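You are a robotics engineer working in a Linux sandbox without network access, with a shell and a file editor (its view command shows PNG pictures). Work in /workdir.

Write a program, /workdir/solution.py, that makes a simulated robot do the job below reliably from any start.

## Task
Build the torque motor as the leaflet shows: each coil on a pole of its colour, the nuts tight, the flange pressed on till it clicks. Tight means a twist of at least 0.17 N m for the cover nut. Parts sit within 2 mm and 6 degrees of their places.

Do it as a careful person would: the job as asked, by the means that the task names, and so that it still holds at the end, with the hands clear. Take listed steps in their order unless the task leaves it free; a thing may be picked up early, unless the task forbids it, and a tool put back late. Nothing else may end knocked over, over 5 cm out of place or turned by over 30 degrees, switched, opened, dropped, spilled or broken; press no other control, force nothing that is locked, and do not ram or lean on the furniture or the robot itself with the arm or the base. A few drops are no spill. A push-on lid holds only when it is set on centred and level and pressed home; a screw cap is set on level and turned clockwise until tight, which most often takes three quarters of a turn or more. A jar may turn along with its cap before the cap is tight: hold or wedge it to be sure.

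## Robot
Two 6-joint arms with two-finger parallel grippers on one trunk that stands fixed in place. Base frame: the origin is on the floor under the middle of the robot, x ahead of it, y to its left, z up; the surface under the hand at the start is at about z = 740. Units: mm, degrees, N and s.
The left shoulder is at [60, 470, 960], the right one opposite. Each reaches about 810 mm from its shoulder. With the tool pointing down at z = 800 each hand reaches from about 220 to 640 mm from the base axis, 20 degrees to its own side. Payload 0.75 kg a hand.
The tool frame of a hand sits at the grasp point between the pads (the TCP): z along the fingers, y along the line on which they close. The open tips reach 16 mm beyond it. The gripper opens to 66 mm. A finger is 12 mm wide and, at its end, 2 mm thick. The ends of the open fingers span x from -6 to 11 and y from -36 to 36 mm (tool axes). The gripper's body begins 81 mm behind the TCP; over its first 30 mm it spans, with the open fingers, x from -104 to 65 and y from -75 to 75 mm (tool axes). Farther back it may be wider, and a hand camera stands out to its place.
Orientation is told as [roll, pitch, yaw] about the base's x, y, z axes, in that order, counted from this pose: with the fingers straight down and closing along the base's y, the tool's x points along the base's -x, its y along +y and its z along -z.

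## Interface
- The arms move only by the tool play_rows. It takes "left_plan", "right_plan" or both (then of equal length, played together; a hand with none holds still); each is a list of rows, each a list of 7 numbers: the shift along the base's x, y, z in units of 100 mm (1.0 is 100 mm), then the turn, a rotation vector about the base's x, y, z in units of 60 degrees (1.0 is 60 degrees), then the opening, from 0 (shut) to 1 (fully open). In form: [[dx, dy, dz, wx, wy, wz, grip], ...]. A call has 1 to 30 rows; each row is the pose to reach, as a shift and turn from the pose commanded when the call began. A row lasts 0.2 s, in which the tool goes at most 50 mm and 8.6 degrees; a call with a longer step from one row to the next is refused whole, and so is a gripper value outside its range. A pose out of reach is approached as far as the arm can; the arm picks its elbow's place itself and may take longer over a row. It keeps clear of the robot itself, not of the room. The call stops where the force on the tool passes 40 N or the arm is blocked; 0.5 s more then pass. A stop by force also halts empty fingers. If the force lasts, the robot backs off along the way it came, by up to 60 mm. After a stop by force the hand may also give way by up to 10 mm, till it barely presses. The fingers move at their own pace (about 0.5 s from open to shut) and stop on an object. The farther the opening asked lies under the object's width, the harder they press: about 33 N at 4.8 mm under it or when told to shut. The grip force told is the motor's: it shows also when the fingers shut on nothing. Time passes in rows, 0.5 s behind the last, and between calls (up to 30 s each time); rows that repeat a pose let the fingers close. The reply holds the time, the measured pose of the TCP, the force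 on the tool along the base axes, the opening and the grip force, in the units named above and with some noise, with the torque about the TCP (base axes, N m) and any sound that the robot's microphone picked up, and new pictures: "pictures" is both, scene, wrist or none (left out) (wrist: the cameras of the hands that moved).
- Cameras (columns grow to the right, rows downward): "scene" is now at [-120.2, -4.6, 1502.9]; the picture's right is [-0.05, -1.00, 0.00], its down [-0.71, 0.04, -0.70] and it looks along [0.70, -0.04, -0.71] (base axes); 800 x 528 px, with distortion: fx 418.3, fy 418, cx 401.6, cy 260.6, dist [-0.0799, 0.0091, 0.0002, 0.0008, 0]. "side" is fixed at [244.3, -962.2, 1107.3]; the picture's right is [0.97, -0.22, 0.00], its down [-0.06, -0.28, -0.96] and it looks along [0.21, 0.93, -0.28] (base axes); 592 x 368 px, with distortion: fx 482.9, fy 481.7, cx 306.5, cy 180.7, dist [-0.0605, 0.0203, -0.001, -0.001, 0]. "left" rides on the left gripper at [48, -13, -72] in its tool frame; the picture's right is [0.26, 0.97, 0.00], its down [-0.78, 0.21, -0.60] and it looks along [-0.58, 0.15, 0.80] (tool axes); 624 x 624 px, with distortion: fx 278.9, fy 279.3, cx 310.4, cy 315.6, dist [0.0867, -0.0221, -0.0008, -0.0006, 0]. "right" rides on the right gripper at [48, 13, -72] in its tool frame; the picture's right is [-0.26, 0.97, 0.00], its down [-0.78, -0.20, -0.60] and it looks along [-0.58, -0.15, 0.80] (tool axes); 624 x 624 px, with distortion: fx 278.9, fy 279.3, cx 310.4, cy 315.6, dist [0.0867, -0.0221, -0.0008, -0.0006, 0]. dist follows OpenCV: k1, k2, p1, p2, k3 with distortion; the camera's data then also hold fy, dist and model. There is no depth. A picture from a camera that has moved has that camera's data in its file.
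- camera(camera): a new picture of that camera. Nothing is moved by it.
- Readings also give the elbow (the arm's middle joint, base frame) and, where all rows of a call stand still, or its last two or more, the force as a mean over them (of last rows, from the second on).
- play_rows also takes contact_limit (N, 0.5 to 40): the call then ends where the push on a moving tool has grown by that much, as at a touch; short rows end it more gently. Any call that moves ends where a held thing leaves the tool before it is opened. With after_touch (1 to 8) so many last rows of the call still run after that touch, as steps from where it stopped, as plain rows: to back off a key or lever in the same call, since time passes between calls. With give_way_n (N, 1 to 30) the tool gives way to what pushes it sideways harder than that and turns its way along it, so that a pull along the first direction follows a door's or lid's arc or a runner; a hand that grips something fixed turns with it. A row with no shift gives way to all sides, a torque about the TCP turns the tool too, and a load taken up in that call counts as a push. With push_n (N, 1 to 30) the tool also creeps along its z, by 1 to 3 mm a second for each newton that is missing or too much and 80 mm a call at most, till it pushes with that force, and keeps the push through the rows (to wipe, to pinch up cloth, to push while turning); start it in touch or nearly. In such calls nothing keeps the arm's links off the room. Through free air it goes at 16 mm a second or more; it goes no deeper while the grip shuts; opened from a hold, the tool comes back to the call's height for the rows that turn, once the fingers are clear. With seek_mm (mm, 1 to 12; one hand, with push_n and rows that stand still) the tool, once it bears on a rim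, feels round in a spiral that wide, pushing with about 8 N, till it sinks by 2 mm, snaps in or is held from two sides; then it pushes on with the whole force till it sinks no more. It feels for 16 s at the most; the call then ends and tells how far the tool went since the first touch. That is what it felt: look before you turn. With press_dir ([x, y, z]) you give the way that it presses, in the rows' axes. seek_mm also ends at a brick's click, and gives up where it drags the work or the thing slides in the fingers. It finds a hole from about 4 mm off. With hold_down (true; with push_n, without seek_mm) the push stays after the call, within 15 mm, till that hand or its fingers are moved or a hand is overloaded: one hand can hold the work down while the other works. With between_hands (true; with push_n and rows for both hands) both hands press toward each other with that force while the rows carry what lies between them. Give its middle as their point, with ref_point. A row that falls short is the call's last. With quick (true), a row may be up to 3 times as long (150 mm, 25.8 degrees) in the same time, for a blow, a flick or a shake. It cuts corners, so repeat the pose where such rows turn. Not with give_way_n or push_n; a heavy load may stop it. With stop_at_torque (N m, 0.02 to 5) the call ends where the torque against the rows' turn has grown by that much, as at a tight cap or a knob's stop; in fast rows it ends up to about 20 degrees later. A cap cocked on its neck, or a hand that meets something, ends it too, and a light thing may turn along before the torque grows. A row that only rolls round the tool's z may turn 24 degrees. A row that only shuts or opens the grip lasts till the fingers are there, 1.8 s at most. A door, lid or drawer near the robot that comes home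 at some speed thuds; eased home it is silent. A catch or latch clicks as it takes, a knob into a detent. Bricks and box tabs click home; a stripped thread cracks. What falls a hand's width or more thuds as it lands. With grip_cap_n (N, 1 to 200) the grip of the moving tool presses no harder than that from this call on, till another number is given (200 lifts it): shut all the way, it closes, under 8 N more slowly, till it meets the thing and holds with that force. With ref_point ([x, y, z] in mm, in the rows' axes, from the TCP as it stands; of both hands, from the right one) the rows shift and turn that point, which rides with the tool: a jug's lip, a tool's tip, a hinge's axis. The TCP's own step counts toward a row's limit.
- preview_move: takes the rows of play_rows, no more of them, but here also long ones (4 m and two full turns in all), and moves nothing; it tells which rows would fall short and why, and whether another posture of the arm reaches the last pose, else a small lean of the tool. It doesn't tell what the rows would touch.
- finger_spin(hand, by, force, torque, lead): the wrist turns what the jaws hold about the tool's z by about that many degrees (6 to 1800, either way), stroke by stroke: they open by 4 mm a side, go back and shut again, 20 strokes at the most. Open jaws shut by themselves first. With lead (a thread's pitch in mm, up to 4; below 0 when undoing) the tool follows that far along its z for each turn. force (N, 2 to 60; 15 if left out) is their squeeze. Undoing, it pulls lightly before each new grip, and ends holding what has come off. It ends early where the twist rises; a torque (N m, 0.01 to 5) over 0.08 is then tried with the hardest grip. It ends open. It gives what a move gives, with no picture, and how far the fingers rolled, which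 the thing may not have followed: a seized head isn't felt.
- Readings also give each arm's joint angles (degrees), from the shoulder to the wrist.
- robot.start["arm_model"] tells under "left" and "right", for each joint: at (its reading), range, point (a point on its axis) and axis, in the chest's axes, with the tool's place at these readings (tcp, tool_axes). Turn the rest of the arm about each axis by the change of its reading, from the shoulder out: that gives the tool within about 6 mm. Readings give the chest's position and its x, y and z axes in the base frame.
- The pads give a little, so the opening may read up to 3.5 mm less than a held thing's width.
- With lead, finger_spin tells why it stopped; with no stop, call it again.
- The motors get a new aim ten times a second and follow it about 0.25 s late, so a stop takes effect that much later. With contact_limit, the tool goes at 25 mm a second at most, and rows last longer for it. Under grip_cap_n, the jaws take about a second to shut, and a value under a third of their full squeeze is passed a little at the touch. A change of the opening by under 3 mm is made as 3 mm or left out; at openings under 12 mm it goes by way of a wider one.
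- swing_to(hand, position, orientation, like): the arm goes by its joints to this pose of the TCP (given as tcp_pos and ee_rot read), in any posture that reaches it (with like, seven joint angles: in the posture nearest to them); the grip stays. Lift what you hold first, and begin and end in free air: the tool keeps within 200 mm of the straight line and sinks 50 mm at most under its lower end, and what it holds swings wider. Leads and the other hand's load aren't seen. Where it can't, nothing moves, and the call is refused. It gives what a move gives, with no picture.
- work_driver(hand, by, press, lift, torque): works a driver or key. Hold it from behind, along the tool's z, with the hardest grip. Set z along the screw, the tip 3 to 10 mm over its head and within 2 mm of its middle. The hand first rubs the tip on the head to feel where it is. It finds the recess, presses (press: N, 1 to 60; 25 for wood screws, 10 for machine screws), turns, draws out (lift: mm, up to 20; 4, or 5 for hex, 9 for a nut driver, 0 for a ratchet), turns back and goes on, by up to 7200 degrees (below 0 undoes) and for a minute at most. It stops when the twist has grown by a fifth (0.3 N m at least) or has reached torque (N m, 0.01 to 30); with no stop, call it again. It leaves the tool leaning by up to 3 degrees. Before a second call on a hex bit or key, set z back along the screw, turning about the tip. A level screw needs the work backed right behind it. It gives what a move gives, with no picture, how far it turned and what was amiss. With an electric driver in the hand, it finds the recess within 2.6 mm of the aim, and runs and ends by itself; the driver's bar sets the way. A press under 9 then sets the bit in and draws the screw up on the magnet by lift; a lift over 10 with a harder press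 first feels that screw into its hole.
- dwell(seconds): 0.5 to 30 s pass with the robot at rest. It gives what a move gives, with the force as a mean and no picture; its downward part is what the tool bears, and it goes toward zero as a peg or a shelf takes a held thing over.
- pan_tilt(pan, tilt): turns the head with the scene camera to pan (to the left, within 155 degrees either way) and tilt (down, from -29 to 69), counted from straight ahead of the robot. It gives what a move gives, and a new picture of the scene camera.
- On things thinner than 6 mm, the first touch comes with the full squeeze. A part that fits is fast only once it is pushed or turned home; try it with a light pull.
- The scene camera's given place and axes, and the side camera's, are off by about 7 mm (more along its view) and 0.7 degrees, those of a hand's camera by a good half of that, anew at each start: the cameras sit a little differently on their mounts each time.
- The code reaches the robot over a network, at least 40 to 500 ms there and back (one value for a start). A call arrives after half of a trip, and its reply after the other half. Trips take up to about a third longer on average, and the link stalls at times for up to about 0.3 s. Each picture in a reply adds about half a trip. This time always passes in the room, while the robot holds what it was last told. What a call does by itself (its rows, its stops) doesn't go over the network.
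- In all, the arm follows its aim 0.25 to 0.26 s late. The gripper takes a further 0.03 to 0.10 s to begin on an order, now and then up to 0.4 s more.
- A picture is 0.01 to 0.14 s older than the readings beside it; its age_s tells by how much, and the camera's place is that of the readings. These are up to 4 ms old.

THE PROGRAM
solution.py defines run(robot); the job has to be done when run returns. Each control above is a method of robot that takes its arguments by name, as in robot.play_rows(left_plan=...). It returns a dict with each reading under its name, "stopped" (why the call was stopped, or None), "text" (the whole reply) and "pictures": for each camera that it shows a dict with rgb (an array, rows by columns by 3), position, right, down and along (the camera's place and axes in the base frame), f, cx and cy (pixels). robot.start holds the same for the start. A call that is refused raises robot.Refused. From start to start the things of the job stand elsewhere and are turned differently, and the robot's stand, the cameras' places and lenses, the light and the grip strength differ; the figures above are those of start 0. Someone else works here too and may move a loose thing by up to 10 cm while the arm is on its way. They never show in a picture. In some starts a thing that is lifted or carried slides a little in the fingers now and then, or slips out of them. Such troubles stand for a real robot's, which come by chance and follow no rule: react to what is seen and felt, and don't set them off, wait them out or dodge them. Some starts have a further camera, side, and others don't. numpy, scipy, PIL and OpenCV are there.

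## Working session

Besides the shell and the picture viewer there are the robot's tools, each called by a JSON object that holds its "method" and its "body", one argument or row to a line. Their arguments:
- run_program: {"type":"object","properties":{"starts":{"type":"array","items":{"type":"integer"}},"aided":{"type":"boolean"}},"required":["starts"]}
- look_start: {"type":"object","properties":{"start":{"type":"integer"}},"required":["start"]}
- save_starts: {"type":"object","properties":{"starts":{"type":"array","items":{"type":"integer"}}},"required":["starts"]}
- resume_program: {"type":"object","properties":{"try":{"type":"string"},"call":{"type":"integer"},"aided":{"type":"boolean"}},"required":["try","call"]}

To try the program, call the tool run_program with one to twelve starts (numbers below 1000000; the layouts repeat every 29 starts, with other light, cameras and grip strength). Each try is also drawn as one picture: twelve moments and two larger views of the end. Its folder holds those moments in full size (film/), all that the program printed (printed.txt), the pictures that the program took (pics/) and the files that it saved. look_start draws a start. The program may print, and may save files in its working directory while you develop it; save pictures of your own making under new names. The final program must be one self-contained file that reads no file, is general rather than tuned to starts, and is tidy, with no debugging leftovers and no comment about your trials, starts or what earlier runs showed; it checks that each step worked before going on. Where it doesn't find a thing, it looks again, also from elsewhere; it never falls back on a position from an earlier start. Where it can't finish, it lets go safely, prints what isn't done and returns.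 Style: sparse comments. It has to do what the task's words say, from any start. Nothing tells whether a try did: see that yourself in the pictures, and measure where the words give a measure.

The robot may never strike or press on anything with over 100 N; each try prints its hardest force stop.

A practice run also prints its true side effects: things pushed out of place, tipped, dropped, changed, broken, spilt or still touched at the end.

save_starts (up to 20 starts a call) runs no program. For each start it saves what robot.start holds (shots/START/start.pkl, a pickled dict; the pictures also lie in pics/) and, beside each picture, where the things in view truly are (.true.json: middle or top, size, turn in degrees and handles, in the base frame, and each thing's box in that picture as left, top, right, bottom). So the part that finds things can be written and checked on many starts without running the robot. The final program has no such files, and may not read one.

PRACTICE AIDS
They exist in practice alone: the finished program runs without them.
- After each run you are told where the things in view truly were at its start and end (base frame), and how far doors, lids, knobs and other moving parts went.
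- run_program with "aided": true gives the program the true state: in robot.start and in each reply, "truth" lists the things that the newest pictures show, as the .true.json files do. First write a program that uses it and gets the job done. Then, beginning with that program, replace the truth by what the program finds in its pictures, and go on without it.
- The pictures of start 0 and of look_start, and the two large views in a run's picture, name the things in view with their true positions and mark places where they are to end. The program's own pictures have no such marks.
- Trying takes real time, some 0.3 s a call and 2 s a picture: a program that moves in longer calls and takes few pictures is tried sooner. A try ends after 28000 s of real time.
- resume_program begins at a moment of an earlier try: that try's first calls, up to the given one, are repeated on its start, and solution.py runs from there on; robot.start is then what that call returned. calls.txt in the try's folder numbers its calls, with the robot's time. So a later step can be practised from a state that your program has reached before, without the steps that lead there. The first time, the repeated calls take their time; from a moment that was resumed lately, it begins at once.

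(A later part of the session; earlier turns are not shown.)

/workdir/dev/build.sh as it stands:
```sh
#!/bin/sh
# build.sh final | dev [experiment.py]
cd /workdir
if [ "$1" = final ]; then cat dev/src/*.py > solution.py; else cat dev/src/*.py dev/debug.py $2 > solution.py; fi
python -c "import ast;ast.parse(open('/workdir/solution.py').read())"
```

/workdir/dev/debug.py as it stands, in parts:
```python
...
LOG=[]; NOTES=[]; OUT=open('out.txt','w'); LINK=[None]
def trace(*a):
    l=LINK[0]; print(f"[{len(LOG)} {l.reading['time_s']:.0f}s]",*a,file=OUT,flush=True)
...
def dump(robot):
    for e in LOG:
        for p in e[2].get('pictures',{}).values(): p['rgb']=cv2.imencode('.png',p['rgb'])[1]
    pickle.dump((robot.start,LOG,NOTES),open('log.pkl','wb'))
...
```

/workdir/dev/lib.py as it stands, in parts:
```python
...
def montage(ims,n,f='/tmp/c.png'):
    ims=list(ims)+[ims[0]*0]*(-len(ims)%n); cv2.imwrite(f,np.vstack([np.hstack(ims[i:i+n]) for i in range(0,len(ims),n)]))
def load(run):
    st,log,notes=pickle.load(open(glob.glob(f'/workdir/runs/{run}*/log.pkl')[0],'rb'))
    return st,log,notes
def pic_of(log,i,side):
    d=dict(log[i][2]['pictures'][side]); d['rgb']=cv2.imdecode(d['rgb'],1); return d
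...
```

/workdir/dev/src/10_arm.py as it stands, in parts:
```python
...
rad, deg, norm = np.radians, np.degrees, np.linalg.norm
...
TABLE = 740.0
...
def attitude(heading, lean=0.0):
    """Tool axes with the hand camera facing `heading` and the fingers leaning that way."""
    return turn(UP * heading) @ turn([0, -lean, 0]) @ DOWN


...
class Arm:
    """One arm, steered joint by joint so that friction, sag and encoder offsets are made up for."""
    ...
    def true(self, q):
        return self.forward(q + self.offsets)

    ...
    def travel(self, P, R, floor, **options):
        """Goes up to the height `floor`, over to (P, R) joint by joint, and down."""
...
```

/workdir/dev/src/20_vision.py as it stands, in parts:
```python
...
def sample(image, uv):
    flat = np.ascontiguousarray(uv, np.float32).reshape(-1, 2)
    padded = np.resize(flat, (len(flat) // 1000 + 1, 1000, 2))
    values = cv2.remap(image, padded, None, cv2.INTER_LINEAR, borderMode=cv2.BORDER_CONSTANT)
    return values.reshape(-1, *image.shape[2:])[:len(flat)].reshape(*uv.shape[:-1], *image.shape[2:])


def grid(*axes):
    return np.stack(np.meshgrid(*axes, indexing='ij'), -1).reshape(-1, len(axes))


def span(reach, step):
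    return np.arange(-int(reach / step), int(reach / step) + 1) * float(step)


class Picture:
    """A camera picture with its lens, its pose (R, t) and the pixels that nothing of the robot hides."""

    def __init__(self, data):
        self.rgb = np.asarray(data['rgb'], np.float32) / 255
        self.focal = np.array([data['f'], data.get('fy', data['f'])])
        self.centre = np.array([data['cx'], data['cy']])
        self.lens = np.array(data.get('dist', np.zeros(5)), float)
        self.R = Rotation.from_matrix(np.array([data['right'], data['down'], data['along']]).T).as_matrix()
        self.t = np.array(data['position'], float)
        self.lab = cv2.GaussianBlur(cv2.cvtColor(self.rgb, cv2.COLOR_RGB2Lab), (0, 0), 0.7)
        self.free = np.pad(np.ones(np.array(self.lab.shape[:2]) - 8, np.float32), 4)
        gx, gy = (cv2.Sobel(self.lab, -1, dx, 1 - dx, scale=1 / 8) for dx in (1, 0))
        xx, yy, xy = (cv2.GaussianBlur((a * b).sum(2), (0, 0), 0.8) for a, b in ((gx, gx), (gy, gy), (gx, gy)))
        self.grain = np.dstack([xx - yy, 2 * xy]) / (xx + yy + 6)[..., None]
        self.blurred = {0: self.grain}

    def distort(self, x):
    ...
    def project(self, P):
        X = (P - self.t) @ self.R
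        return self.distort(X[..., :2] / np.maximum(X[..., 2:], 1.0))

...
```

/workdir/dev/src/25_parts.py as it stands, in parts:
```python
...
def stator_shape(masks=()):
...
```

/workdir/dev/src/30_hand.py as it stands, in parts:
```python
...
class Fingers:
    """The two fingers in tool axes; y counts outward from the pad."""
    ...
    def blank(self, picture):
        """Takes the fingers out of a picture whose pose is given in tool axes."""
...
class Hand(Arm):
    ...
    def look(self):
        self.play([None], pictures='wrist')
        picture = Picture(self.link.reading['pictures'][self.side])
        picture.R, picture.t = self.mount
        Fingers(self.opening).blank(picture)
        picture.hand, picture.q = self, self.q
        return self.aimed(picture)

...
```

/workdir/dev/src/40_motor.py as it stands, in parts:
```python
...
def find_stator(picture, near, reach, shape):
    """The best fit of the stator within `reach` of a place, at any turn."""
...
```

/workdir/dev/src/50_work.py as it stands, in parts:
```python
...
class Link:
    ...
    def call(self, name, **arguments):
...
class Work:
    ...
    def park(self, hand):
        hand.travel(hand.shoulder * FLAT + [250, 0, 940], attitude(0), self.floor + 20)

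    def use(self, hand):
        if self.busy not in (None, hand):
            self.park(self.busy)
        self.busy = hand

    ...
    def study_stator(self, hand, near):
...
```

```bash
cd /workdir; grep -v settle runs/017_start19/out.txt | cut -c1-220
```

```text
[7 352s] stroke P[ 398.26 -162.32  829.53] j6 -112.2 op 32.9 G0.1 F[6.5, 4.6, -5.9] T[0.11, 0.01, -0.07]([404.0, -168.0, 816.0], 129.0, 0)
[8 358s] stroke P[ 397.8  -162.3   830.23] j6 -112.5 op 33.6 G0.1 F[3.7, 2.5, -6.2] T[0.07, -0.09, 0.02]([404.0, -166.0, 815.0], -110.0, 0)
[9 364s] stroke P[ 397.44 -161.9   830.93] j6 -112.7 op 33.6 G0.0 F[3.3, 3.3, -5.8] T[-0.06, 0.03, 0.06]([404.0, -166.0, 815.0], 15.0, 0)
[11 370s] stroke P[ 396.97 -163.11  826.45] j6 -112.9 op 33.6 G0.2 F[-5.2, -2.8, 1.4] T[0.07, -0.17, 0.06]([404.0, -166.0, 814.0], 145.0, 0)
[12 376s] stroke P[ 396.12 -164.23  825.91] j6 -113.1 op 32.6 G0.2 F[-5.9, -5.4, 1.1] T[-0.07, 0.01, -0.02]([404.0, -166.0, 813.0], -95.0, 0)
[13 382s] stroke P[ 396.85 -164.11  825.2 ] j6 -113.2 op 33.6 G0.2 F[-4.7, -4.3, 1.3] T[0.17, -0.25, 0.04]([404.0, -166.0, 813.0], 32.0, 0)
[15 389s] stroke P[ 397.64 -159.52  828.42] j6 -112.8 op 33.6 G0.1 F[-0.8, -0.1, -5.9] T[-0.07, 0.01, 0.04]([404.0, -165.0, 812.0], 162.0, 0)
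[16 395s] stroke P[ 397.7  -159.62  829.03] j6 -112.9 op 33.6 G0.1 F[3.2, 2.8, -4.8] T[-0.09, 0.16, -0.03]([404.0, -165.0, 811.0], -75.0, 0)
[18 397s] shut P[ 398.85 -162.41  825.54] j6 -113.4 op 23.5 G33.5 F[-5.1, -4.7, 5.9] T[0.07, -0.15, 0.02]
[19 398s] turned -92 P[ 398.57 -163.1   825.38] j6 -93.8 op 23.5 G32.9 F[2.0, -1.8, 13.2] T[0.11, -0.08, 0.04]([404.0, -165.0, 811.0], -93.0, 0)
[20 400s] turned -72 P[ 397.82 -163.7   825.38] j6 -73.6 op 23.5 G32.9 F[2.9, 1.4, 11.7] T[-0.16, 0.23, 0.03]([404.0, -165.0, 811.0], -113.0, 0)
[21 401s] turned -52 P[ 396.93 -164.02  825.  ] j6 -53.3 op 23.5 G32.9 F[0.4, -1.5, 12.7] T[0.19, -0.08, 0.09]([404.0, -165.0, 811.0], -133.0, 0)
[22 402s] turned -32 P[ 396.02 -163.98  824.94] j6 -33.9 op 23.5 G33.1 F[-10.8, -11.0, 9.7] T[0.11, -0.32, 0.16]([404.0, -165.0, 811.0], -153.0, 0)
[23 404s] turned -12 P[ 395.31 -163.57  824.84] j6 -13.6 op 23.5 G33.2 F[0.3, 0.4, 13.2] T[-0.35, 0.41, 0.03]([404.0, -165.0, 811.0], -173.0, 0)
[24 405s] turned 8 P[ 394.42 -163.19  824.64] j6 6.4 op 23.5 G33.1 F[-2.2, -1.9, 10.9] T[-0.37, 0.4, 0.08]([404.0, -165.0, 811.0], 168.0, 0)
[25 406s] turned 28 P[ 394.01 -162.41  824.84] j6 26.2 op 23.5 G32.8 F[-16.6, -12.0, 6.4] T[-0.16, 0.15, 0.1]([404.0, -165.0, 811.0], 148.0, 0)
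[26 408s] turned 48 P[ 394.05 -161.67  824.67] j6 46.5 op 23.5 G33.1 F[-9.1, -4.1, 7.4] T[-0.14, 0.4, -0.04]([404.0, -165.0, 811.0], 127.0, 0)
[27 409s] turned 68 P[ 393.94 -160.78  824.73] j6 66.6 op 23.5 G32.7 F[-7.6, -4.0, 4.5] T[-0.15, 0.45, 0.0]([404.0, -165.0, 811.0], 107.0, 0)
[28 410s] turned 88 P[ 394.08 -160.06  824.68] j6 86.4 op 23.5 G33.1 F[-12.4, -9.2, 4.5] T[-0.12, 0.33, 0.04]([404.0, -165.0, 811.0], 88.0, 0)
[29 412s] turned 108 P[ 394.95 -159.5   824.57] j6 106.6 op 23.5 G33.3 F[-7.0, -1.2, 5.2] T[0.03, 0.32, -0.04]([404.0, -165.0, 811.0], 68.0, 0)
[30 413s] turned 128 P[ 395.31 -159.17  824.46] j6 126.5 op 23.5 G33.1 F[-3.4, 1.8, 2.1] T[-0.2, 0.36, 0.03]([404.0, -165.0, 811.0], 48.0, 0)
[34 424s] shut P[ 397.89 -161.89  824.74] j6 -113.4 op 24.0 G32.9 F[8.3, 8.0, 3.5] T[-0.25, 0.44, -0.04]
[35 425s] turned -92 P[ 397.54 -162.43  824.76] j6 -93.4 op 24.0 G33.3 F[5.0, 4.5, 0.9] T[0.26, -0.03, -0.01]([404.0, -165.0, 811.0], 28.0, 0)
[36 427s] turned -72 P[ 397.36 -162.73  824.56] j6 -73.7 op 24.0 G33.4 F[-2.4, -2.2, 8.1] T[0.21, -0.1, 0.06]([404.0, -165.0, 810.0], 8.0, 0)
[37 428s] turned -52 P[ 396.93 -162.96  824.46] j6 -53.8 op 24.0 G33.3 F[-2.6, -3.6, 8.4] T[0.16, -0.09, 0.17]([404.0, -165.0, 810.0], -12.0, 0)
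[38 429s] turned -32 P[ 396.15 -162.03  824.51] j6 -34.3 op 23.5 G33.0 F[-12.2, -10.7, 2.5] T[-0.21, 0.1, 0.23]([404.0, -165.0, 810.0], -18.0, 0)
[39 431s] turned -12 P[ 396.07 -161.43  824.33] j6 -14.2 op 23.5 G33.0 F[-2.9, -1.7, 6.0] T[-0.31, 0.19, 0.18]([404.0, -165.0, 810.0], -24.0, 0)
[40 432s] turned 8 P[ 395.18 -162.39  824.29] j6 5.1 op 23.8 G32.8 F[-1.0, 0.3, 1.0] T[0.13, -0.24, 0.49]([404.0, -165.0, 810.0], -28.0, 0)
[41 434s] turned 28 P[ 393.62 -162.85  824.18] j6 26.2 op 23.5 G33.1 F[0.2, 2.7, 3.9] T[-0.32, 0.46, 0.11]([404.0, -165.0, 810.0], -28.0, 0)
[42 435s] turned 48 P[ 391.08 -161.86  823.87] j6 45.8 op 22.8 G32.6 F[-14.8, -10.7, 10.4] T[0.3, -0.11, 0.26]([404.0, -165.0, 810.0], -28.0, 0)
[43 437s] turned 68 P[ 387.51 -158.81  824.01] j6 66.5 op 20.4 G32.6 F[-15.3, -5.3, 8.8] T[-0.33, 0.27, 0.09]([404.0, -165.0, 810.0], -29.0, 0)
[44 439s] STOPPED stopped in row 3 (right hand): the held thing left the tool; the commanded pose is now the measured one
[44 439s] REPLY {'stopped in row 3 (right hand)': 'the held thing left the tool; the commanded pose is now the measured one'}
[44 439s] turned 88 P[ 381.95 -150.63  823.65] j6 86.6 op 0.0 G22.7 F[3.3, 4.3, 0.8] T[0.1, -0.02, -0.03]([405.0, -165.0, 810.0], -29.0, 0)
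[46 441s] turned 108 P[ 384.09 -148.55  823.56] j6 106.6 op 0.0 G23.0 F[-14.1, 2.7, 3.3] T[-0.11, 0.43, -0.11]([405.0, -165.0, 810.0], -29.0, 0)
[47 442s] turned 128 P[ 385.1  -146.91  824.22] j6 126.0 op 0.0 G22.4 F[-12.6, 4.5, -1.0] T[0.35, 0.02, -0.01]([405.0, -165.0, 810.0], -28.0, 0)
[51 453s] shut P[ 396.77 -162.51  824.18] j6 -113.3 op 23.5 G32.8 F[-5.2, -4.4, -0.1] T[0.34, -0.25, -0.01]
[52 454s] turned -92 P[ 397.34 -162.84  824.07] j6 -94.1 op 23.5 G33.2 F[-8.7, -8.5, 1.5] T[0.26, -0.15, 0.12]([405.0, -166.0, 810.0], -28.0, 0)
[53 456s] turned -72 P[ 399.24 -165.52  824.05] j6 -74.2 op 23.3 G33.1 F[1.7, -2.3, 8.4] T[0.12, -0.03, 0.2]([405.0, -166.0, 810.0], -29.0, 0)
[54 457s] turned -52 P[ 399.3  -170.18  823.99] j6 -54.4 op 21.4 G32.9 F[-3.1, -10.3, 2.4] T[0.28, -0.12, 0.33]([405.0, -166.0, 810.0], -29.0, 0)
[55 459s] STOPPED stopped in row 4 (right hand): the held thing left the tool; the commanded pose is now the measured one
[55 459s] REPLY {'stopped in row 4 (right hand)': 'the held thing left the tool; the commanded pose is now the measured one'}
[55 459s] turned -32 P[ 396.77 -174.03  822.84] j6 -33.3 op 0.0 G26.0 F[2.0, 2.2, 4.2] T[0.15, -0.17, 0.04]([405.0, -158.0, 810.0], -30.0, 0)
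[57 462s] turned -12 P[ 395.09 -173.41  822.96] j6 -14.6 op 0.0 G26.3 F[-18.3, -22.3, 12.4] T[0.22, -0.32, 0.33]([405.0, -157.0, 810.0], -30.0, 0)
[58 463s] turned 8 P[ 392.75 -172.09  822.71] j6 5.8 op 0.0 G25.7 F[-15.5, -17.3, 14.6] T[-0.1, 0.04, 0.26]([406.0, -156.0, 810.0], -31.0, 0)
[59 465s] turned 28 P[ 390.47 -170.91  822.73] j6 26.0 op 0.0 G25.6 F[-19.7, -18.5, 16.2] T[-0.17, 0.14, 0.19]([406.0, -155.0, 810.0], -31.0, 0)
[60 466s] turned 48 P[ 388.47 -169.31  823.06] j6 46.3 op 0.0 G25.5 F[-22.3, -19.7, 14.0] T[-0.27, 0.13, 0.08]([406.0, -155.0, 810.0], -31.0, 0)
[61 467s] turned 68 P[ 387.07 -166.91  823.06] j6 66.1 op 0.0 G25.5 F[-16.9, -11.5, 13.4] T[-0.54, 0.2, 0.12]([406.0, -155.0, 810.0], -31.0, 0)
[62 469s] turned 88 P[ 386.39 -164.92  822.94] j6 86.7 op 0.0 G25.1 F[-17.4, -11.8, 14.5] T[-0.39, 0.41, 0.0]([406.0, -154.0, 810.0], -31.0, 0)
[63 470s] turned 108 P[ 384.98 -163.62  822.61] j6 105.8 op 0.0 G25.2 F[-15.4, -6.4, 15.6] T[-0.43, 0.43, 0.1]([406.0, -154.0, 810.0], -31.0, 0)
[64 472s] turned 128 P[ 382.64 -161.72  822.89] j6 125.3 op 0.0 G25.0 F[-17.2, -6.6, 15.9] T[-0.46, 0.35, 0.26]([406.0, -154.0, 810.0], -31.0, 0)
[65 473s] STOPPED stopped in row 1 (right hand): the force on the tool passed its limit at 50 N (the readings are from after the stop); the commanded pose is now the measured one
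[65 473s] REPLY {'stops so far': '1, the hardest at 50 N', 'stopped in row 1 (right hand)': 'the force on the tool passed its limit at 50 N (the readings are from after the stop); the commanded pose is now the measured o
[66 474s] REPLY {'stops so far': '1, the hardest at 50 N'}
[67 478s] REPLY {'stops so far': '1, the hardest at 50 N'}
[67 478s] real time 262.06917548179626 cpu 2.850192135
```

```bash
cd /workdir
python - <<'E'
import pickle,numpy as np,collections
L=pickle.load(open('dev/layouts.pkl','rb'))
by=collections.defaultdict(list)
for s in range(29):
    for t in L[s]: by[t['name']].append((s,*t['centre'],*t['size']))
for k,v in by.items():
    v=np.array(v); d=np.minimum(np.hypot(v[:,1]-60,v[:,2]-470),np.hypot(v[:,1]-60,v[:,2]+470))
    print(k,len(v),'x',v[:,1].min(),v[:,1].max(),'y',v[:,2].min(),v[:,2].max(),'|y|min',abs(v[:,2]).min(),'z',v[:,3].min(),v[:,3].max(),v[0,4:],'reach',d.min().round(),d.max().round())
gaps=[]
for s in range(29):
    T=[t for t in L[s] if abs(t['centre'][1])<480 and t['name']!='leaflet']
    gaps.append(min(np.hypot(*(np.array(a['centre'][:2])-b['centre'][:2]))-a['size'][0]/2-b['size'][0]/2 for a in T for b in T if a is not b))
print(np.round(gaps))
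import glob,json
for s in range(0,29):
    for f in glob.glob(f'shots/{s}/pics/*.true.json'):
        j=json.load(open(f)); j=j if isinstance(j,list) else j.get('things',j)
        l=[t for t in j if t['name']=='leaflet']
        if l: print(s,l[0]['centre'],l[0]['size'],l[0]['yaw'],end=' | '); break
E
```

```text
motor stator 29 x 433.0 615.0 y -201.0 175.0 |y|min 2.0 z 776.0 776.0 [164. 164.  73.] reach 491.0 692.0
red coil 58 x 293.0 661.0 y -227.0 443.0 |y|min 3.0 z 752.0 752.0 [30. 30. 24.] reach 281.0 699.0
yellow coil 58 x 285.0 675.0 y -171.0 587.0 |y|min 0.0 z 752.0 752.0 [30. 30. 24.] reach 286.0 724.0
blue coil 58 x 272.0 676.0 y -151.0 390.0 |y|min 8.0 z 752.0 752.0 [30. 30. 24.] reach 245.0 673.0
ball bearing 29 x 303.0 667.0 y -74.0 440.0 |y|min 7.0 z 745.0 745.0 [32. 32. 10.] reach 255.0 718.0
magnet rotor 29 x 299.0 436.0 y -484.0 -79.0 |y|min 79.0 z 761.0 761.0 [116. 116.  43.] reach 272.0 509.0
motor cover 29 x 508.0 684.0 y -483.0 -111.0 |y|min 111.0 z 750.0 750.0 [164. 164.  20.] reach 452.0 667.0
output flange 29 x 342.0 676.0 y -150.0 521.0 |y|min 43.0 z 747.0 747.0 [54. 54. 15.] reach 294.0 721.0
cover nut 87 x 268.0 656.0 y -217.0 391.0 |y|min 4.0 z 749.0 749.0 [25. 25. 19.] reach 296.0 712.0
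[40. 39. 38. 30. 27. 31. 31. 37. 29. 34. 34. 42. 37. 20. 26. 31. 37. 27.
 36. 32. 26. 35. 27. 41. 34. 34. 28. 29. 29.]
17 [769.0, -140.0, 873.0] [420.0, 193.0, 265.0] -90.0 | 28 [773.0, -11.0, 873.0] [420.0, 193.0, 265.0] -90.0 | 
```

```bash
cd /workdir; python - <<'E'
import cv2,numpy as np,glob
ims=[cv2.imread(glob.glob(f'shots/{s}/pics/*scene.png')[0])[100:460,100:700] for s in (3,6,11,15,22,25)]
cv2.imwrite('/tmp/c.png',np.vstack([np.hstack(ims[i:i+2]) for i in (0,2,4)]))
E
```

```text
(no output)
```

View /tmp/c.png

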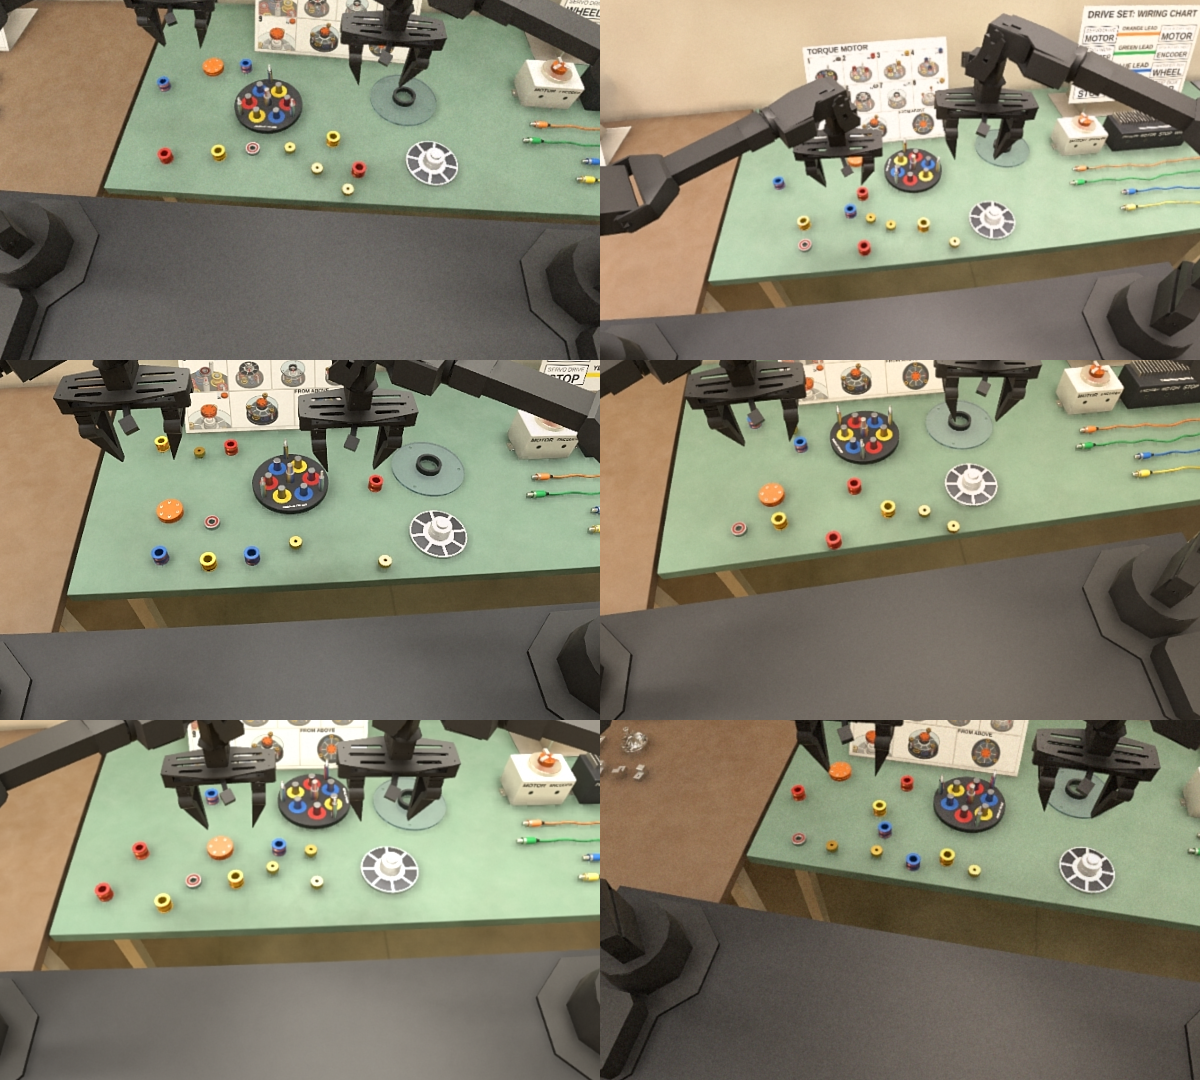

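```bash
cd /workdir; python - <<'E'
import re
p='dev/src/20_vision.py'; s=open(p).read()
s=s.replace('''class Picture:
''','''def grain_of(lab):
    """Per pixel, the direction of its edge as a doubled angle, with a length of up to 1."""
    gx, gy = (cv2.Sobel(lab, -1, dx, 1 - dx, scale=1 / 8) for dx in (1, 0))
    xx, yy, xy = (cv2.GaussianBlur((a * b).sum(2), (0, 0), 0.8) for a, b in ((gx, gx), (gy, gy), (gx, gy)))
    return np.dstack([xx - yy, 2 * xy]) / (xx + yy + 6)[..., None]


class Picture:
''')
s=s.replace('''        gx, gy = (cv2.Sobel(self.lab, -1, dx, 1 - dx, scale=1 / 8) for dx in (1, 0))
        xx, yy, xy = (cv2.GaussianBlur((a * b).sum(2), (0, 0), 0.8) for a, b in ((gx, gx), (gy, gy), (gx, gy)))
        self.grain = np.dstack([xx - yy, 2 * xy]) / (xx + yy + 6)[..., None]
        self.blurred = {0: self.grain}
''','''        self.grain = grain_of(self.lab)
        self.blurred = {0: self.grain}
''')
s+='''

def round_things(picture, height, radii, corners, cell, most):
    """Places within a box of the table where level circles of these radii show at this height, best first."""
    xs, ys = (np.arange(a, b, cell) for a, b in zip(*corners))
    uv = picture.project(grid(xs, ys, [TABLE + height])).reshape(len(xs), len(ys), 2)
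    grain = grain_of(sample(picture.lab, uv)) * cv2.erode(sample(picture.free, uv), np.ones((3, 3)))[..., None]
    x, y = np.meshgrid(*[span(max(radii) + 3 * cell, cell)] * 2)
    ring = sum(np.exp(-0.5 * ((np.hypot(x, y) - r) / (0.8 * cell)) ** 2) for r in radii)
    waves = [ring * wave(2 * np.arctan2(y, x)) / ring.sum() for wave in (np.cos, np.sin)]
    score = sum(cv2.filter2D(grain[..., k], -1, waves[k], borderType=cv2.BORDER_CONSTANT) for k in (0, 1))
    i, j = np.nonzero((score == cv2.dilate(score, np.ones((9, 9)))) & (score > 0.12))
    return [(score[i[k], j[k]], np.array([xs[i[k]], ys[j[k]], TABLE])) for k in np.argsort(-score[i, j])[:most]]
'''
open(p,'w').write(s)
E
cat > /tmp/t.py <<'E'
exec(open('/workdir/dev/lib.py').read())
import time
L=pickle.load(open('dev/layouts.pkl','rb'))
for s in range(0,29):
    st=pickle.load(open(f'shots/{s}/start.pkl','rb')); pic=Picture(st['pictures']['scene']); t0=time.time()
    c=round_things(pic,16,[81.8],[(250,-520),(800,520)],2.5,4)
    tr=np.array([t for t in L[s] if t['name']=='motor stator'][0]['centre'])
    fs=[find_stator(pic,p,6,stator_shape()) for _,p in c]
    print(s,[(round(float(sc),2),int(norm((p-tr)[:2])),round(f.support,2),int(norm((f.t-tr)[:2]))) for (sc,p),f in zip(c,fs)],round(time.time()-t0,1))
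E
python /tmp/t.py 2>&1 | sed 's/np.float64//g'
```

```text
0 [(0.86, 8, (0.91), 9), (0.49, 250, (0.25), 250), (0.39, 297, (0.33), 303), (0.37, 286, (0.36), 285)] 0.7
1 [(0.69, 25, (0.87), 22), (0.46, 295, (0.18), 292), (0.36, 425, (0.1), 418), (0.36, 383, (0.21), 381)] 0.8
2 [(0.85, 11, (0.9), 11), (0.54, 338, (0.18), 337), (0.31, 188, (0.21), 190), (0.31, 291, (0.25), 291)] 0.7
3 [(0.82, 8, (0.89), 1), (0.44, 323, (0.22), 324), (0.33, 264, (0.32), 270), (0.29, 153, (0.1), 152)] 0.8
4 [(0.84, 19, (0.89), 14), (0.63, 263, (0.21), 253), (0.38, 311, (0.2), 312), (0.34, 285, (0.28), 278)] 0.8
5 [(0.82, 9, (0.88), 11), (0.39, 243, (0.23), 238), (0.3, 271, (0.28), 279), (0.29, 291, (0.27), 294)] 0.7
6 [(0.69, 17, (0.84), 7), (0.31, 286, (0.25), 282), (0.3, 438, (0.12), 439), (0.29, 187, (0.3), 195)] 0.7
7 [(0.88, 14, (0.89), 3), (0.47, 348, (0.26), 345), (0.35, 348, (0.22), 345), (0.35, 304, (0.31), 309)] 0.7
8 [(0.84, 14, (0.88), 12), (0.51, 273, (0.22), 271), (0.45, 274, (0.3), 282), (0.38, 261, (0.33), 263)] 0.7
9 [(0.67, 19, (0.72), 9), (0.38, 229, (0.24), 226), (0.37, 197, (0.32), 201), (0.31, 245, (0.33), 247)] 0.8
10 [(0.81, 8, (0.87), 6), (0.49, 305, (0.18), 300), (0.4, 286, (0.32), 294), (0.38, 267, (0.32), 267)] 0.7
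11 [(0.85, 19, (0.89), 9), (0.64, 291, (0.22), 293), (0.37, 372, (0.21), 367), (0.33, 150, (0.2), 161)] 0.7
12 [(0.51, 20, (0.72), 19), (0.4, 246, (0.33), 254), (0.39, 311, (0.27), 303), (0.36, 223, (0.35), 221)] 0.7
13 [(0.84, 21, (0.88), 15), (0.42, 568, (0.25), 564), (0.36, 279, (0.26), 287), (0.33, 262, (0.27), 267)] 0.7
14 [(0.8, 8, (0.87), 10), (0.36, 233, (0.28), 234), (0.33, 383, (0.3), 387), (0.32, 238, (0.31), 238)] 0.7
15 [(0.78, 26, (0.87), 17), (0.42, 210, (0.25), 212), (0.37, 181, (0.31), 180), (0.36, 203, (0.32), 209)] 0.7
16 [(0.79, 16, (0.87), 18), (0.41, 252, (0.3), 257), (0.4, 368, (0.3), 366), (0.38, 327, (0.33), 335)] 0.7
17 [(0.78, 10, (0.88), 2), (0.47, 258, (0.25), 257), (0.35, 288, (0.33), 287), (0.35, 301, (0.35), 305)] 0.7
18 [(0.78, 6, (0.87), 1), (0.51, 281, (0.31), 281), (0.38, 259, (0.27), 262), (0.33, 233, (0.26), 232)] 0.8
19 [(0.71, 2, (0.89), 12), (0.47, 209, (0.19), 200), (0.41, 258, (0.32), 262), (0.34, 430, (0.18), 434)] 0.8
20 [(0.75, 16, (0.9), 19), (0.42, 245, (0.23), 241), (0.32, 163, (0.21), 161), (0.28, 284, (0.26), 289)] 0.7
21 [(0.65, 3, (0.86), 4), (0.41, 240, (0.27), 239), (0.35, 357, (0.21), 359), (0.33, 320, (0.22), 322)] 0.7
22 [(0.69, 8, (0.86), 7), (0.45, 205, (0.26), 207), (0.38, 198, (0.25), 198), (0.29, 152, (0.22), 155)] 0.7
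23 [(0.83, 9, (0.85), 15), (0.41, 337, (0.24), 332), (0.39, 344, (0.14), 346), (0.31, 323, (0.26), 324)] 0.7
24 [(0.82, 9, (0.86), 8), (0.66, 204, (0.2), 200), (0.38, 269, (0.31), 264), (0.36, 255, (0.34), 251)] 0.7
25 [(0.75, 12, (0.86), 11), (0.45, 256, (0.24), 247), (0.4, 16, (0.87), 10), (0.38, 174, (0.28), 183)] 0.7
26 [(0.84, 17, (0.9), 16), (0.35, 265, (0.33), 263), (0.32, 407, (0.11), 403), (0.32, 428, (0.1), 424)] 0.7
27 [(0.85, 6, (0.9), 3), (0.39, 248, (0.3), 248), (0.34, 207, (0.22), 209), (0.34, 359, (0.21), 357)] 0.8
28 [(0.85, 13, (0.91), 22), (0.59, 371, (0.19), 371), (0.37, 289, (0.32), 294), (0.36, 286, (0.33), 287)] 0.7
```

```bash
cd /workdir; cat > /tmp/exp.py <<'E'
def experiment(robot):
    trace0=time.time(); w=Work(robot); LINK[0]=w.link; trace('wall',time.strftime('%H:%M:%S'))
    scene=Picture(robot.start['pictures']['scene'])
    near=max((find_stator(scene,p,6,stator_shape()) for _,p in round_things(scene,16,[81.8],[(250,-520),(800,520)],2.5,3)),key=lambda f:f.support).t
    views=[]
    def view(h,x,y):
        h.travel(np.array([x,y*np.sign(h.shoulder[1]),TABLE+230]),attitude(0,rad(-20)),w.floor); h.look(); views.append((len(LOG)-1,h.side)); trace('view',deg(h.q))
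    w.park=lambda h: h.travel(np.array([270,420*np.sign(h.shoulder[1]),TABLE+230]),attitude(0,rad(-20)),w.floor)
    for h in w.hands: view(h,270,420)
    for h in w.hands[::-1]:
        w.use(h); view(h,240,130); w.study_stator(h,near); near=w.motor.t; trace(h.side,deg(h.offsets))
    w.park(h); w.link.call('camera',camera='scene')
    pickle.dump((views,[(h.offsets,h.mount) for h in w.hands],w.calibration.places),open('views.pkl','wb')); trace('wall',time.strftime('%H:%M:%S'))
E
dev/build.sh dev /tmp/exp.py
```

```text
(no output)
```

{"method": "run_program", "body": {
  "starts": [0,6,15,22,25,13]
}}

```text
start 0: the program ran to its end; ended at 69 s after 31 calls; force stops 0; side effects: none; picture: runs/018_start0/film.png
truly, at the start (base frame, mm): motor stator middle [466.0, -78.0, 776.0], turned -96.0 degrees; red coil middle [294.0, -125.0, 752.0], turned 9.0 degrees; yellow coil middle [286.0, 25.0, 752.0], turned 116.0 degrees; blue coil middle [597.0, 82.0, 752.0], turned -95.0 degrees; red coil middle [554.0, 196.0, 752.0], turned -66.0 degrees; yellow coil middle [477.0, 59.0, 752.0], turned 175.0 degrees; blue coil middle [337.0, 82.0, 752.0], turned -31.0 degrees; ball bearing middle [436.0, 218.0, 745.0], turned 1.0 degrees; magnet rotor middle [336.0, -270.0, 761.0], turned -173.0 degrees; motor cover middle [547.0, -330.0, 750.0], turned -102.0 degrees; output flange middle [632.0, -84.0, 747.0], turned -3.0 degrees; cover nut middle [401.0, 58.0, 749.0], turned -72.0 degrees; cover nut middle [622.0, -169.0, 749.0], turned -144.0 degrees; cover nut middle [409.0, 132.0, 749.0], turned 145.0 degrees; green plug middle [430.0, -618.0, 747.0], turned 1.0 degrees
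truly, at the end (base frame, mm): motor stator middle [466.0, -78.0, 776.0], turned -96.0 degrees; red coil middle [294.0, -125.0, 752.0], turned 9.0 degrees; yellow coil middle [286.0, 25.0, 752.0], turned 116.0 degrees; blue coil middle [597.0, 82.0, 752.0], turned -95.0 degrees; red coil middle [554.0, 196.0, 752.0], turned -66.0 degrees; yellow coil middle [477.0, 59.0, 752.0], turned 175.0 degrees; blue coil middle [337.0, 82.0, 752.0], turned -31.0 degrees; ball bearing middle [436.0, 218.0, 745.0], turned 1.0 degrees; magnet rotor middle [336.0, -270.0, 761.0], turned -173.0 degrees; motor cover middle [547.0, -330.0, 750.0], turned -102.0 degrees; output flange middle [632.0, -84.0, 747.0], turned -3.0 degrees; cover nut middle [401.0, 58.0, 749.0], turned -72.0 degrees; cover nut middle [622.0, -169.0, 749.0], turned -144.0 degrees; cover nut middle [409.0, 132.0, 749.0], turned 145.0 degrees; green plug middle [430.0, -618.0, 747.0], turned 1.0 degrees; yellow plug middle [330.0, -718.0, 747.0], turned 1.0 degrees

start 6: the program ran to its end; ended at 60 s after 29 calls; force stops 0; side effects: none; picture: runs/018_start6/film.png
truly, at the start (base frame, mm): motor stator middle [581.0, -113.0, 776.0], turned 163.0 degrees; red coil middle [340.0, 35.0, 752.0], turned 162.0 degrees; yellow coil middle [427.0, 184.0, 752.0], turned -119.0 degrees; blue coil middle [569.0, 265.0, 752.0], turned 73.0 degrees; red coil middle [505.0, 33.0, 752.0], turned 108.0 degrees; yellow coil middle [388.0, -114.0, 752.0], turned 7.0 degrees; blue coil middle [451.0, 66.0, 752.0], turned 26.0 degrees; ball bearing middle [365.0, 178.0, 745.0], turned 112.0 degrees; magnet rotor middle [389.0, -291.0, 761.0], turned -108.0 degrees; motor cover middle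 [648.0, -398.0, 750.0], turned 102.0 degrees; output flange middle [644.0, 47.0, 747.0], turned 78.0 degrees; cover nut middle [395.0, -34.0, 749.0], turned 114.0 degrees; cover nut middle [330.0, -180.0, 749.0], turned 63.0 degrees; cover nut middle [422.0, 15.0, 749.0], turned 75.0 degrees
truly, at the end (base frame, mm): motor stator middle [581.0, -113.0, 776.0], turned 163.0 degrees; red coil middle [340.0, 35.0, 752.0], turned 162.0 degrees; yellow coil middle [427.0, 184.0, 752.0], turned -119.0 degrees; blue coil middle [569.0, 265.0, 752.0], turned 73.0 degrees; red coil middle [505.0, 33.0, 752.0], turned 108.0 degrees; yellow coil middle [388.0, -114.0, 752.0], turned 7.0 degrees; blue coil middle [451.0, 66.0, 752.0], turned 26.0 degrees; ball bearing middle [365.0, 178.0, 745.0], turned 112.0 degrees; magnet rotor middle [389.0, -291.0, 761.0], turned -108.0 degrees; motor cover middle [648.0, -398.0, 750.0], turned 102.0 degrees; output flange middle [644.0, 47.0, 747.0], turned 78.0 degrees; cover nut middle [395.0, -34.0, 749.0], turned 114.0 degrees; cover nut middle [330.0, -180.0, 749.0], turned 63.0 degrees; cover nut middle [422.0, 15.0, 749.0], turned 75.0 degrees; green plug middle [480.0, -568.0, 747.0], turned 1.0 degrees; yellow plug middle [380.0, -668.0, 747.0], turned 1.0 degrees

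start 15: the program ran to its end; ended at 62 s after 29 calls; force stops 0; side effects: none; picture: runs/018_start15/film.png
truly, at the start (base frame, mm): motor stator middle [585.0, -50.0, 776.0], turned -159.0 degrees; red coil middle [311.0, 43.0, 752.0], turned 44.0 degrees; yellow coil middle [373.0, 151.0, 752.0], turned -52.0 degrees; blue coil middle [579.0, 100.0, 752.0], turned 32.0 degrees; red coil middle [439.0, -11.0, 752.0], turned 87.0 degrees; yellow coil middle [368.0, -75.0, 752.0], turned 51.0 degrees; blue coil middle [676.0, 212.0, 752.0], turned 27.0 degrees; ball bearing middle [371.0, 236.0, 745.0], turned -157.0 degrees; magnet rotor middle [410.0, -265.0, 761.0], turned -99.0 degrees; motor cover middle [598.0, -284.0, 750.0], turned -175.0 degrees; output flange middle [447.0, 168.0, 747.0], turned -34.0 degrees; cover nut middle [634.0, 119.0, 749.0], turned 11.0 degrees; cover nut middle [350.0, -149.0, 749.0], turned 139.0 degrees; cover nut middle [303.0, -200.0, 749.0], turned 36.0 degrees
truly, at the end (base frame, mm): motor stator middle [585.0, -50.0, 776.0], turned -159.0 degrees; red coil middle [311.0, 43.0, 752.0], turned 44.0 degrees; yellow coil middle [373.0, 151.0, 752.0], turned -52.0 degrees; blue coil middle [579.0, 100.0, 752.0], turned 32.0 degrees; red coil middle [439.0, -11.0, 752.0], turned 87.0 degrees; yellow coil middle [368.0, -75.0, 752.0], turned 51.0 degrees; blue coil middle [676.0, 212.0, 752.0], turned 27.0 degrees; ball bearing middle [371.0, 236.0, 745.0], turned -157.0 degrees; magnet rotor middle [410.0, -265.0, 761.0], turned -99.0 degrees; motor cover middle [598.0, -284.0, 750.0], turned -175.0 degrees; output flange middle [447.0, 168.0, 747.0], turned -34.0 degrees; cover nut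 middle [634.0, 119.0, 749.0], turned 11.0 degrees; cover nut middle [350.0, -149.0, 749.0], turned 139.0 degrees; cover nut middle [303.0, -200.0, 749.0], turned 36.0 degrees; green plug middle [480.0, -568.0, 747.0], turned 1.0 degrees; yellow plug middle [380.0, -668.0, 747.0], turned 1.0 degrees

start 22: the program ran to its end; ended at 60 s after 29 calls; force stops 0; side effects: none; picture: runs/018_start22/film.png
truly, at the start (base frame, mm): motor stator middle [615.0, -68.0, 776.0], turned 4.0 degrees; red coil middle [380.0, 356.0, 752.0], turned 70.0 degrees; yellow coil middle [350.0, 234.0, 752.0], turned 146.0 degrees; blue coil middle [478.0, 13.0, 752.0], turned 17.0 degrees; red coil middle [482.0, 300.0, 752.0], turned -179.0 degrees; yellow coil middle [400.0, 98.0, 752.0], turned 129.0 degrees; blue coil middle [633.0, 162.0, 752.0], turned -172.0 degrees; ball bearing middle [404.0, 183.0, 745.0], turned 179.0 degrees; magnet rotor middle [417.0, -208.0, 761.0], turned 179.0 degrees; motor cover middle [605.0, -283.0, 750.0], turned 80.0 degrees; output flange middle [485.0, 135.0, 747.0], turned -91.0 degrees; cover nut middle [465.0, -52.0, 749.0], turned 154.0 degrees; cover nut middle [385.0, -59.0, 749.0], turned -86.0 degrees; cover nut middle [425.0, 26.0, 749.0], turned 92.0 degrees
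truly, at the end (base frame, mm): motor stator middle [615.0, -68.0, 776.0], turned 4.0 degrees; red coil middle [380.0, 356.0, 752.0], turned 70.0 degrees; yellow coil middle [350.0, 234.0, 752.0], turned 146.0 degrees; blue coil middle [478.0, 13.0, 752.0], turned 17.0 degrees; red coil middle [482.0, 300.0, 752.0], turned -179.0 degrees; yellow coil middle [400.0, 98.0, 752.0], turned 129.0 degrees; blue coil middle [633.0, 162.0, 752.0], turned -172.0 degrees; ball bearing middle [404.0, 183.0, 745.0], turned 179.0 degrees; magnet rotor middle [417.0, -208.0, 761.0], turned 179.0 degrees; motor cover middle [605.0, -283.0, 750.0], turned 80.0 degrees; output flange middle [485.0, 135.0, 747.0], turned -91.0 degrees; cover nut middle [465.0, -52.0, 749.0], turned 154.0 degrees; cover nut middle [385.0, -59.0, 749.0], turned -86.0 degrees; cover nut middle [425.0, 26.0, 749.0], turned 92.0 degrees; yellow plug middle [380.0, -618.0, 747.0], turned 1.0 degrees; green plug middle [480.0, -518.0, 747.0], turned 1.0 degrees

start 25: the program ran to its end; ended at 71 s after 31 calls; force stops 0; side effects: none; picture: runs/018_start25/film.png
truly, at the start (base frame, mm): motor stator middle [571.0, -4.0, 776.0], turned -11.0 degrees; red coil middle [530.0, 389.0, 752.0], turned -49.0 degrees; yellow coil middle [408.0, 26.0, 752.0], turned -32.0 degrees; blue coil middle [383.0, 93.0, 752.0], turned -7.0 degrees; red coil middle [605.0, 146.0, 752.0], turned 106.0 degrees; yellow coil middle [516.0, 192.0, 752.0], turned 169.0 degrees; blue coil middle [457.0, 168.0, 752.0], turned 130.0 degrees; ball bearing middle [403.0, 348.0, 745.0], turned 10.0 degrees; magnet rotor middle [436.0, -265.0, 761.0], turned 41.0 degrees; motor cover middle [664.0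, -253.0, 750.0], turned -63.0 degrees; output flange middle [621.0, 314.0, 747.0], turned -63.0 degrees; cover nut middle [392.0, 268.0, 749.0], turned 84.0 degrees; cover nut middle [395.0, 172.0, 749.0], turned 4.0 degrees; cover nut middle [383.0, -33.0, 749.0], turned -158.0 degrees
truly, at the end (base frame, mm): motor stator middle [571.0, -4.0, 776.0], turned -11.0 degrees; red coil middle [530.0, 389.0, 752.0], turned -49.0 degrees; yellow coil middle [408.0, 26.0, 752.0], turned -32.0 degrees; blue coil middle [383.0, 93.0, 752.0], turned -7.0 degrees; red coil middle [605.0, 146.0, 752.0], turned 106.0 degrees; yellow coil middle [516.0, 192.0, 752.0], turned 169.0 degrees; blue coil middle [457.0, 168.0, 752.0], turned 130.0 degrees; ball bearing middle [403.0, 348.0, 745.0], turned 10.0 degrees; magnet rotor middle [436.0, -265.0, 761.0], turned 41.0 degrees; motor cover middle [664.0, -253.0, 750.0], turned -63.0 degrees; output flange middle [621.0, 314.0, 747.0], turned -63.0 degrees; cover nut middle [392.0, 268.0, 749.0], turned 84.0 degrees; cover nut middle [395.0, 172.0, 749.0], turned 4.0 degrees; cover nut middle [383.0, -33.0, 749.0], turned -158.0 degrees; yellow plug middle [430.0, -618.0, 747.0], turned 1.0 degrees; green plug middle [530.0, -518.0, 747.0], turned 1.0 degrees

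start 13: the program ran to its end; ended at 58 s after 29 calls; force stops 0; side effects: none; picture: runs/018_start13/film.png
truly, at the start (base frame, mm): motor stator middle [453.0, 175.0, 776.0], turned -98.0 degrees; red coil middle [400.0, 359.0, 752.0], turned -177.0 degrees; yellow coil middle [461.0, 587.0, 752.0], turned -100.0 degrees; blue coil middle [295.0, 366.0, 752.0], turned 9.0 degrees; red coil middle [599.0, 376.0, 752.0], turned -124.0 degrees; yellow coil middle [320.0, 308.0, 752.0], turned 180.0 degrees; blue coil middle [611.0, 177.0, 752.0], turned -25.0 degrees; ball bearing middle [598.0, 268.0, 745.0], turned -33.0 degrees; magnet rotor middle [386.0, -79.0, 761.0], turned -50.0 degrees; motor cover middle [622.0, -111.0, 750.0], turned -174.0 degrees; output flange middle [545.0, 521.0, 747.0], turned -119.0 degrees; cover nut middle [367.0, 308.0, 749.0], turned -176.0 degrees; cover nut middle [328.0, 57.0, 749.0], turned -56.0 degrees; cover nut middle [530.0, 49.0, 749.0], turned 158.0 degrees; green plug middle [430.0, -318.0, 747.0], turned 1.0 degrees; orange plug middle [480.0, -348.0, 747.0], turned 1.0 degrees
truly, at the end (base frame, mm): motor stator middle [453.0, 175.0, 776.0], turned -98.0 degrees; red coil middle [400.0, 359.0, 752.0], turned -177.0 degrees; yellow coil middle [461.0, 587.0, 752.0], turned -100.0 degrees; blue coil middle [295.0, 366.0, 752.0], turned 9.0 degrees; red coil middle [599.0, 376.0, 752.0], turned -124.0 degrees; yellow coil middle [320.0, 308.0, 752.0], turned 180.0 degrees; blue coil middle [611.0, 177.0, 752.0], turned -25.0 degrees; ball bearing middle [598.0, 268.0, 745.0], turned -33.0 degrees; magnet rotor middle [386.0, -79.0, 761.0], turned -50.0 degrees; motor cover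 middle [622.0, -111.0, 750.0], turned -174.0 degrees; output flange middle [545.0, 521.0, 747.0], turned -119.0 degrees; cover nut middle [367.0, 308.0, 749.0], turned -176.0 degrees; cover nut middle [328.0, 57.0, 749.0], turned -56.0 degrees; cover nut middle [530.0, 49.0, 749.0], turned 158.0 degrees; yellow plug middle [330.0, -418.0, 747.0], turned 1.0 degrees; blue plug middle [380.0, -448.0, 747.0], turned 1.0 degrees
```

```bash
cd /workdir; grep -E 'wall|real|Trouble|STOP' runs/018*/out.txt | cut -c1-200;  cat runs/018_start25/out.txt | cut -c1-200
```

```text
runs/018_start0/out.txt:[0 0s] wall 06:38:59
runs/018_start0/out.txt:[31 69s] wall 06:40:06
runs/018_start0/out.txt:[31 69s] real time 68.33785009384155 cpu 8.532580416
runs/018_start13/out.txt:[0 0s] wall 06:39:01
runs/018_start13/out.txt:[29 58s] wall 06:40:02
runs/018_start13/out.txt:[29 58s] real time 61.768218994140625 cpu 7.871550276
runs/018_start15/out.txt:[0 0s] wall 06:39:26
runs/018_start15/out.txt:[29 62s] wall 06:40:24
runs/018_start15/out.txt:[29 62s] real time 58.85792398452759 cpu 7.656409836
runs/018_start22/out.txt:[0 0s] wall 06:39:01
runs/018_start22/out.txt:[29 60s] wall 06:40:04
runs/018_start22/out.txt:[29 60s] real time 63.16072463989258 cpu 7.434135332
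runs/018_start25/out.txt:[0 0s] wall 06:39:02
runs/018_start25/out.txt:[31 71s] wall 06:40:13
runs/018_start25/out.txt:[31 71s] real time 71.453293800354 cpu 8.270270713
runs/018_start6/out.txt:[0 0s] wall 06:39:30
runs/018_start6/out.txt:[29 60s] wall 06:40:29
runs/018_start6/out.txt:[29 60s] real time 59.61828660964966 cpu 7.730513838
[0 0s] wall 06:39:02
[0 0s]   find motor stator t [563.71 -12.62 739.41] tilt [-0.25  0.82] yaw 108.7 sup 0.86/735 
[0 0s]   find motor stator t [ 640.85 -241.55  740.72] tilt [8.02 0.25] yaw 75.0 sup 0.24/725 
[0 0s]   find motor stator t [565.04 -12.65 738.06] tilt [-0.21  0.7 ] yaw 108.7 sup 0.87/735 
[3 6s] view [ 10.3  -10.98 121.85   3.44  88.6    9.44]
[6 10s] view [ 10.17 -10.8  121.77   3.41  88.38   9.23]
[8 14s] view [53.8  14.22 91.21 15.77 86.73 51.07]
[10 18s]   find motor stator t [567.36 -13.38 734.53] tilt [-1.17  1.96] yaw 107.6 sup 0.75/742 
[12 24s]   find motor stator t [579.51  -4.1  740.  ] tilt [0.04 0.44] yaw 108.1 sup 0.72/663 
[14 31s]   find motor stator t [579.5   -4.62 740.34] tilt [ 0.22 -0.13] yaw 108.4 sup 0.71/634 
[16 37s]   find motor stator t [578.85  -5.04 739.46] tilt [ 0.09 -0.  ] yaw 108.5 sup 0.74/705 
[18 40s]   find motor stator t [579.46  -4.91 739.12] tilt [-0.25 -0.15] yaw 108.5 sup 0.80/737 
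[18 40s] right [-0.   -0.03 -0.01 -0.21 -2.19 -1.02]
[21 48s] view [53.88 14.78 90.41 15.88 87.34 51.48]
[23 52s]   find motor stator t [573.86   0.31 735.85] tilt [ 2.55 -1.7 ] yaw 106.2 sup 0.79/732 
[25 58s]   find motor stator t [576.65   1.01 737.85] tilt [0.47 0.25] yaw 109.1 sup 0.72/677 
[27 63s]   find motor stator t [575.39  -0.88 740.55] tilt [ 0.02 -0.22] yaw 109.2 sup 0.77/705 
[29 66s]   find motor stator t [574.4   -0.02 739.37] tilt [0.31 0.08] yaw 109.2 sup 0.81/738 
[29 66s] left [-1.11 -0.68  0.71  2.21 -0.59  1.94]
[31 71s] wall 06:40:13
[31 71s] real time 71.453293800354 cpu 8.270270713
```

```bash
cd /workdir; cat > /tmp/sv.py <<'E'
exec(open('/workdir/dev/lib.py').read())
import types,time
L=pickle.load(open('/workdir/dev/layouts.pkl','rb'))
def views(s):
    st,log,notes=load(f'018_start{s}'); vs,hs,pl=pickle.load(open(f'/workdir/runs/018_start{s}/views.pkl','rb'))
    link=types.SimpleNamespace(reading=dict(st)); out=[]
    for i,side in vs:
        k=side=='right'; a=Arm(link,side); a.offsets,mount=hs[k]; pic=Picture(pic_of(log,i,side)); pic.R,pic.t=mount; Fingers(66).blank(pic)
        P,R,_=a.true(log[i][3][k][0]); pic.R,pic.t=R@mount[0],P+R@mount[1]; out.append(pic)
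    return out
E
cat > /tmp/t.py <<'E'
exec(open('/tmp/sv.py').read())
montage([(p.rgb[...,::-1]*255).astype(np.uint8) for p in views(25)],2)
E
python /tmp/t.py
```

```text
(no output)
```

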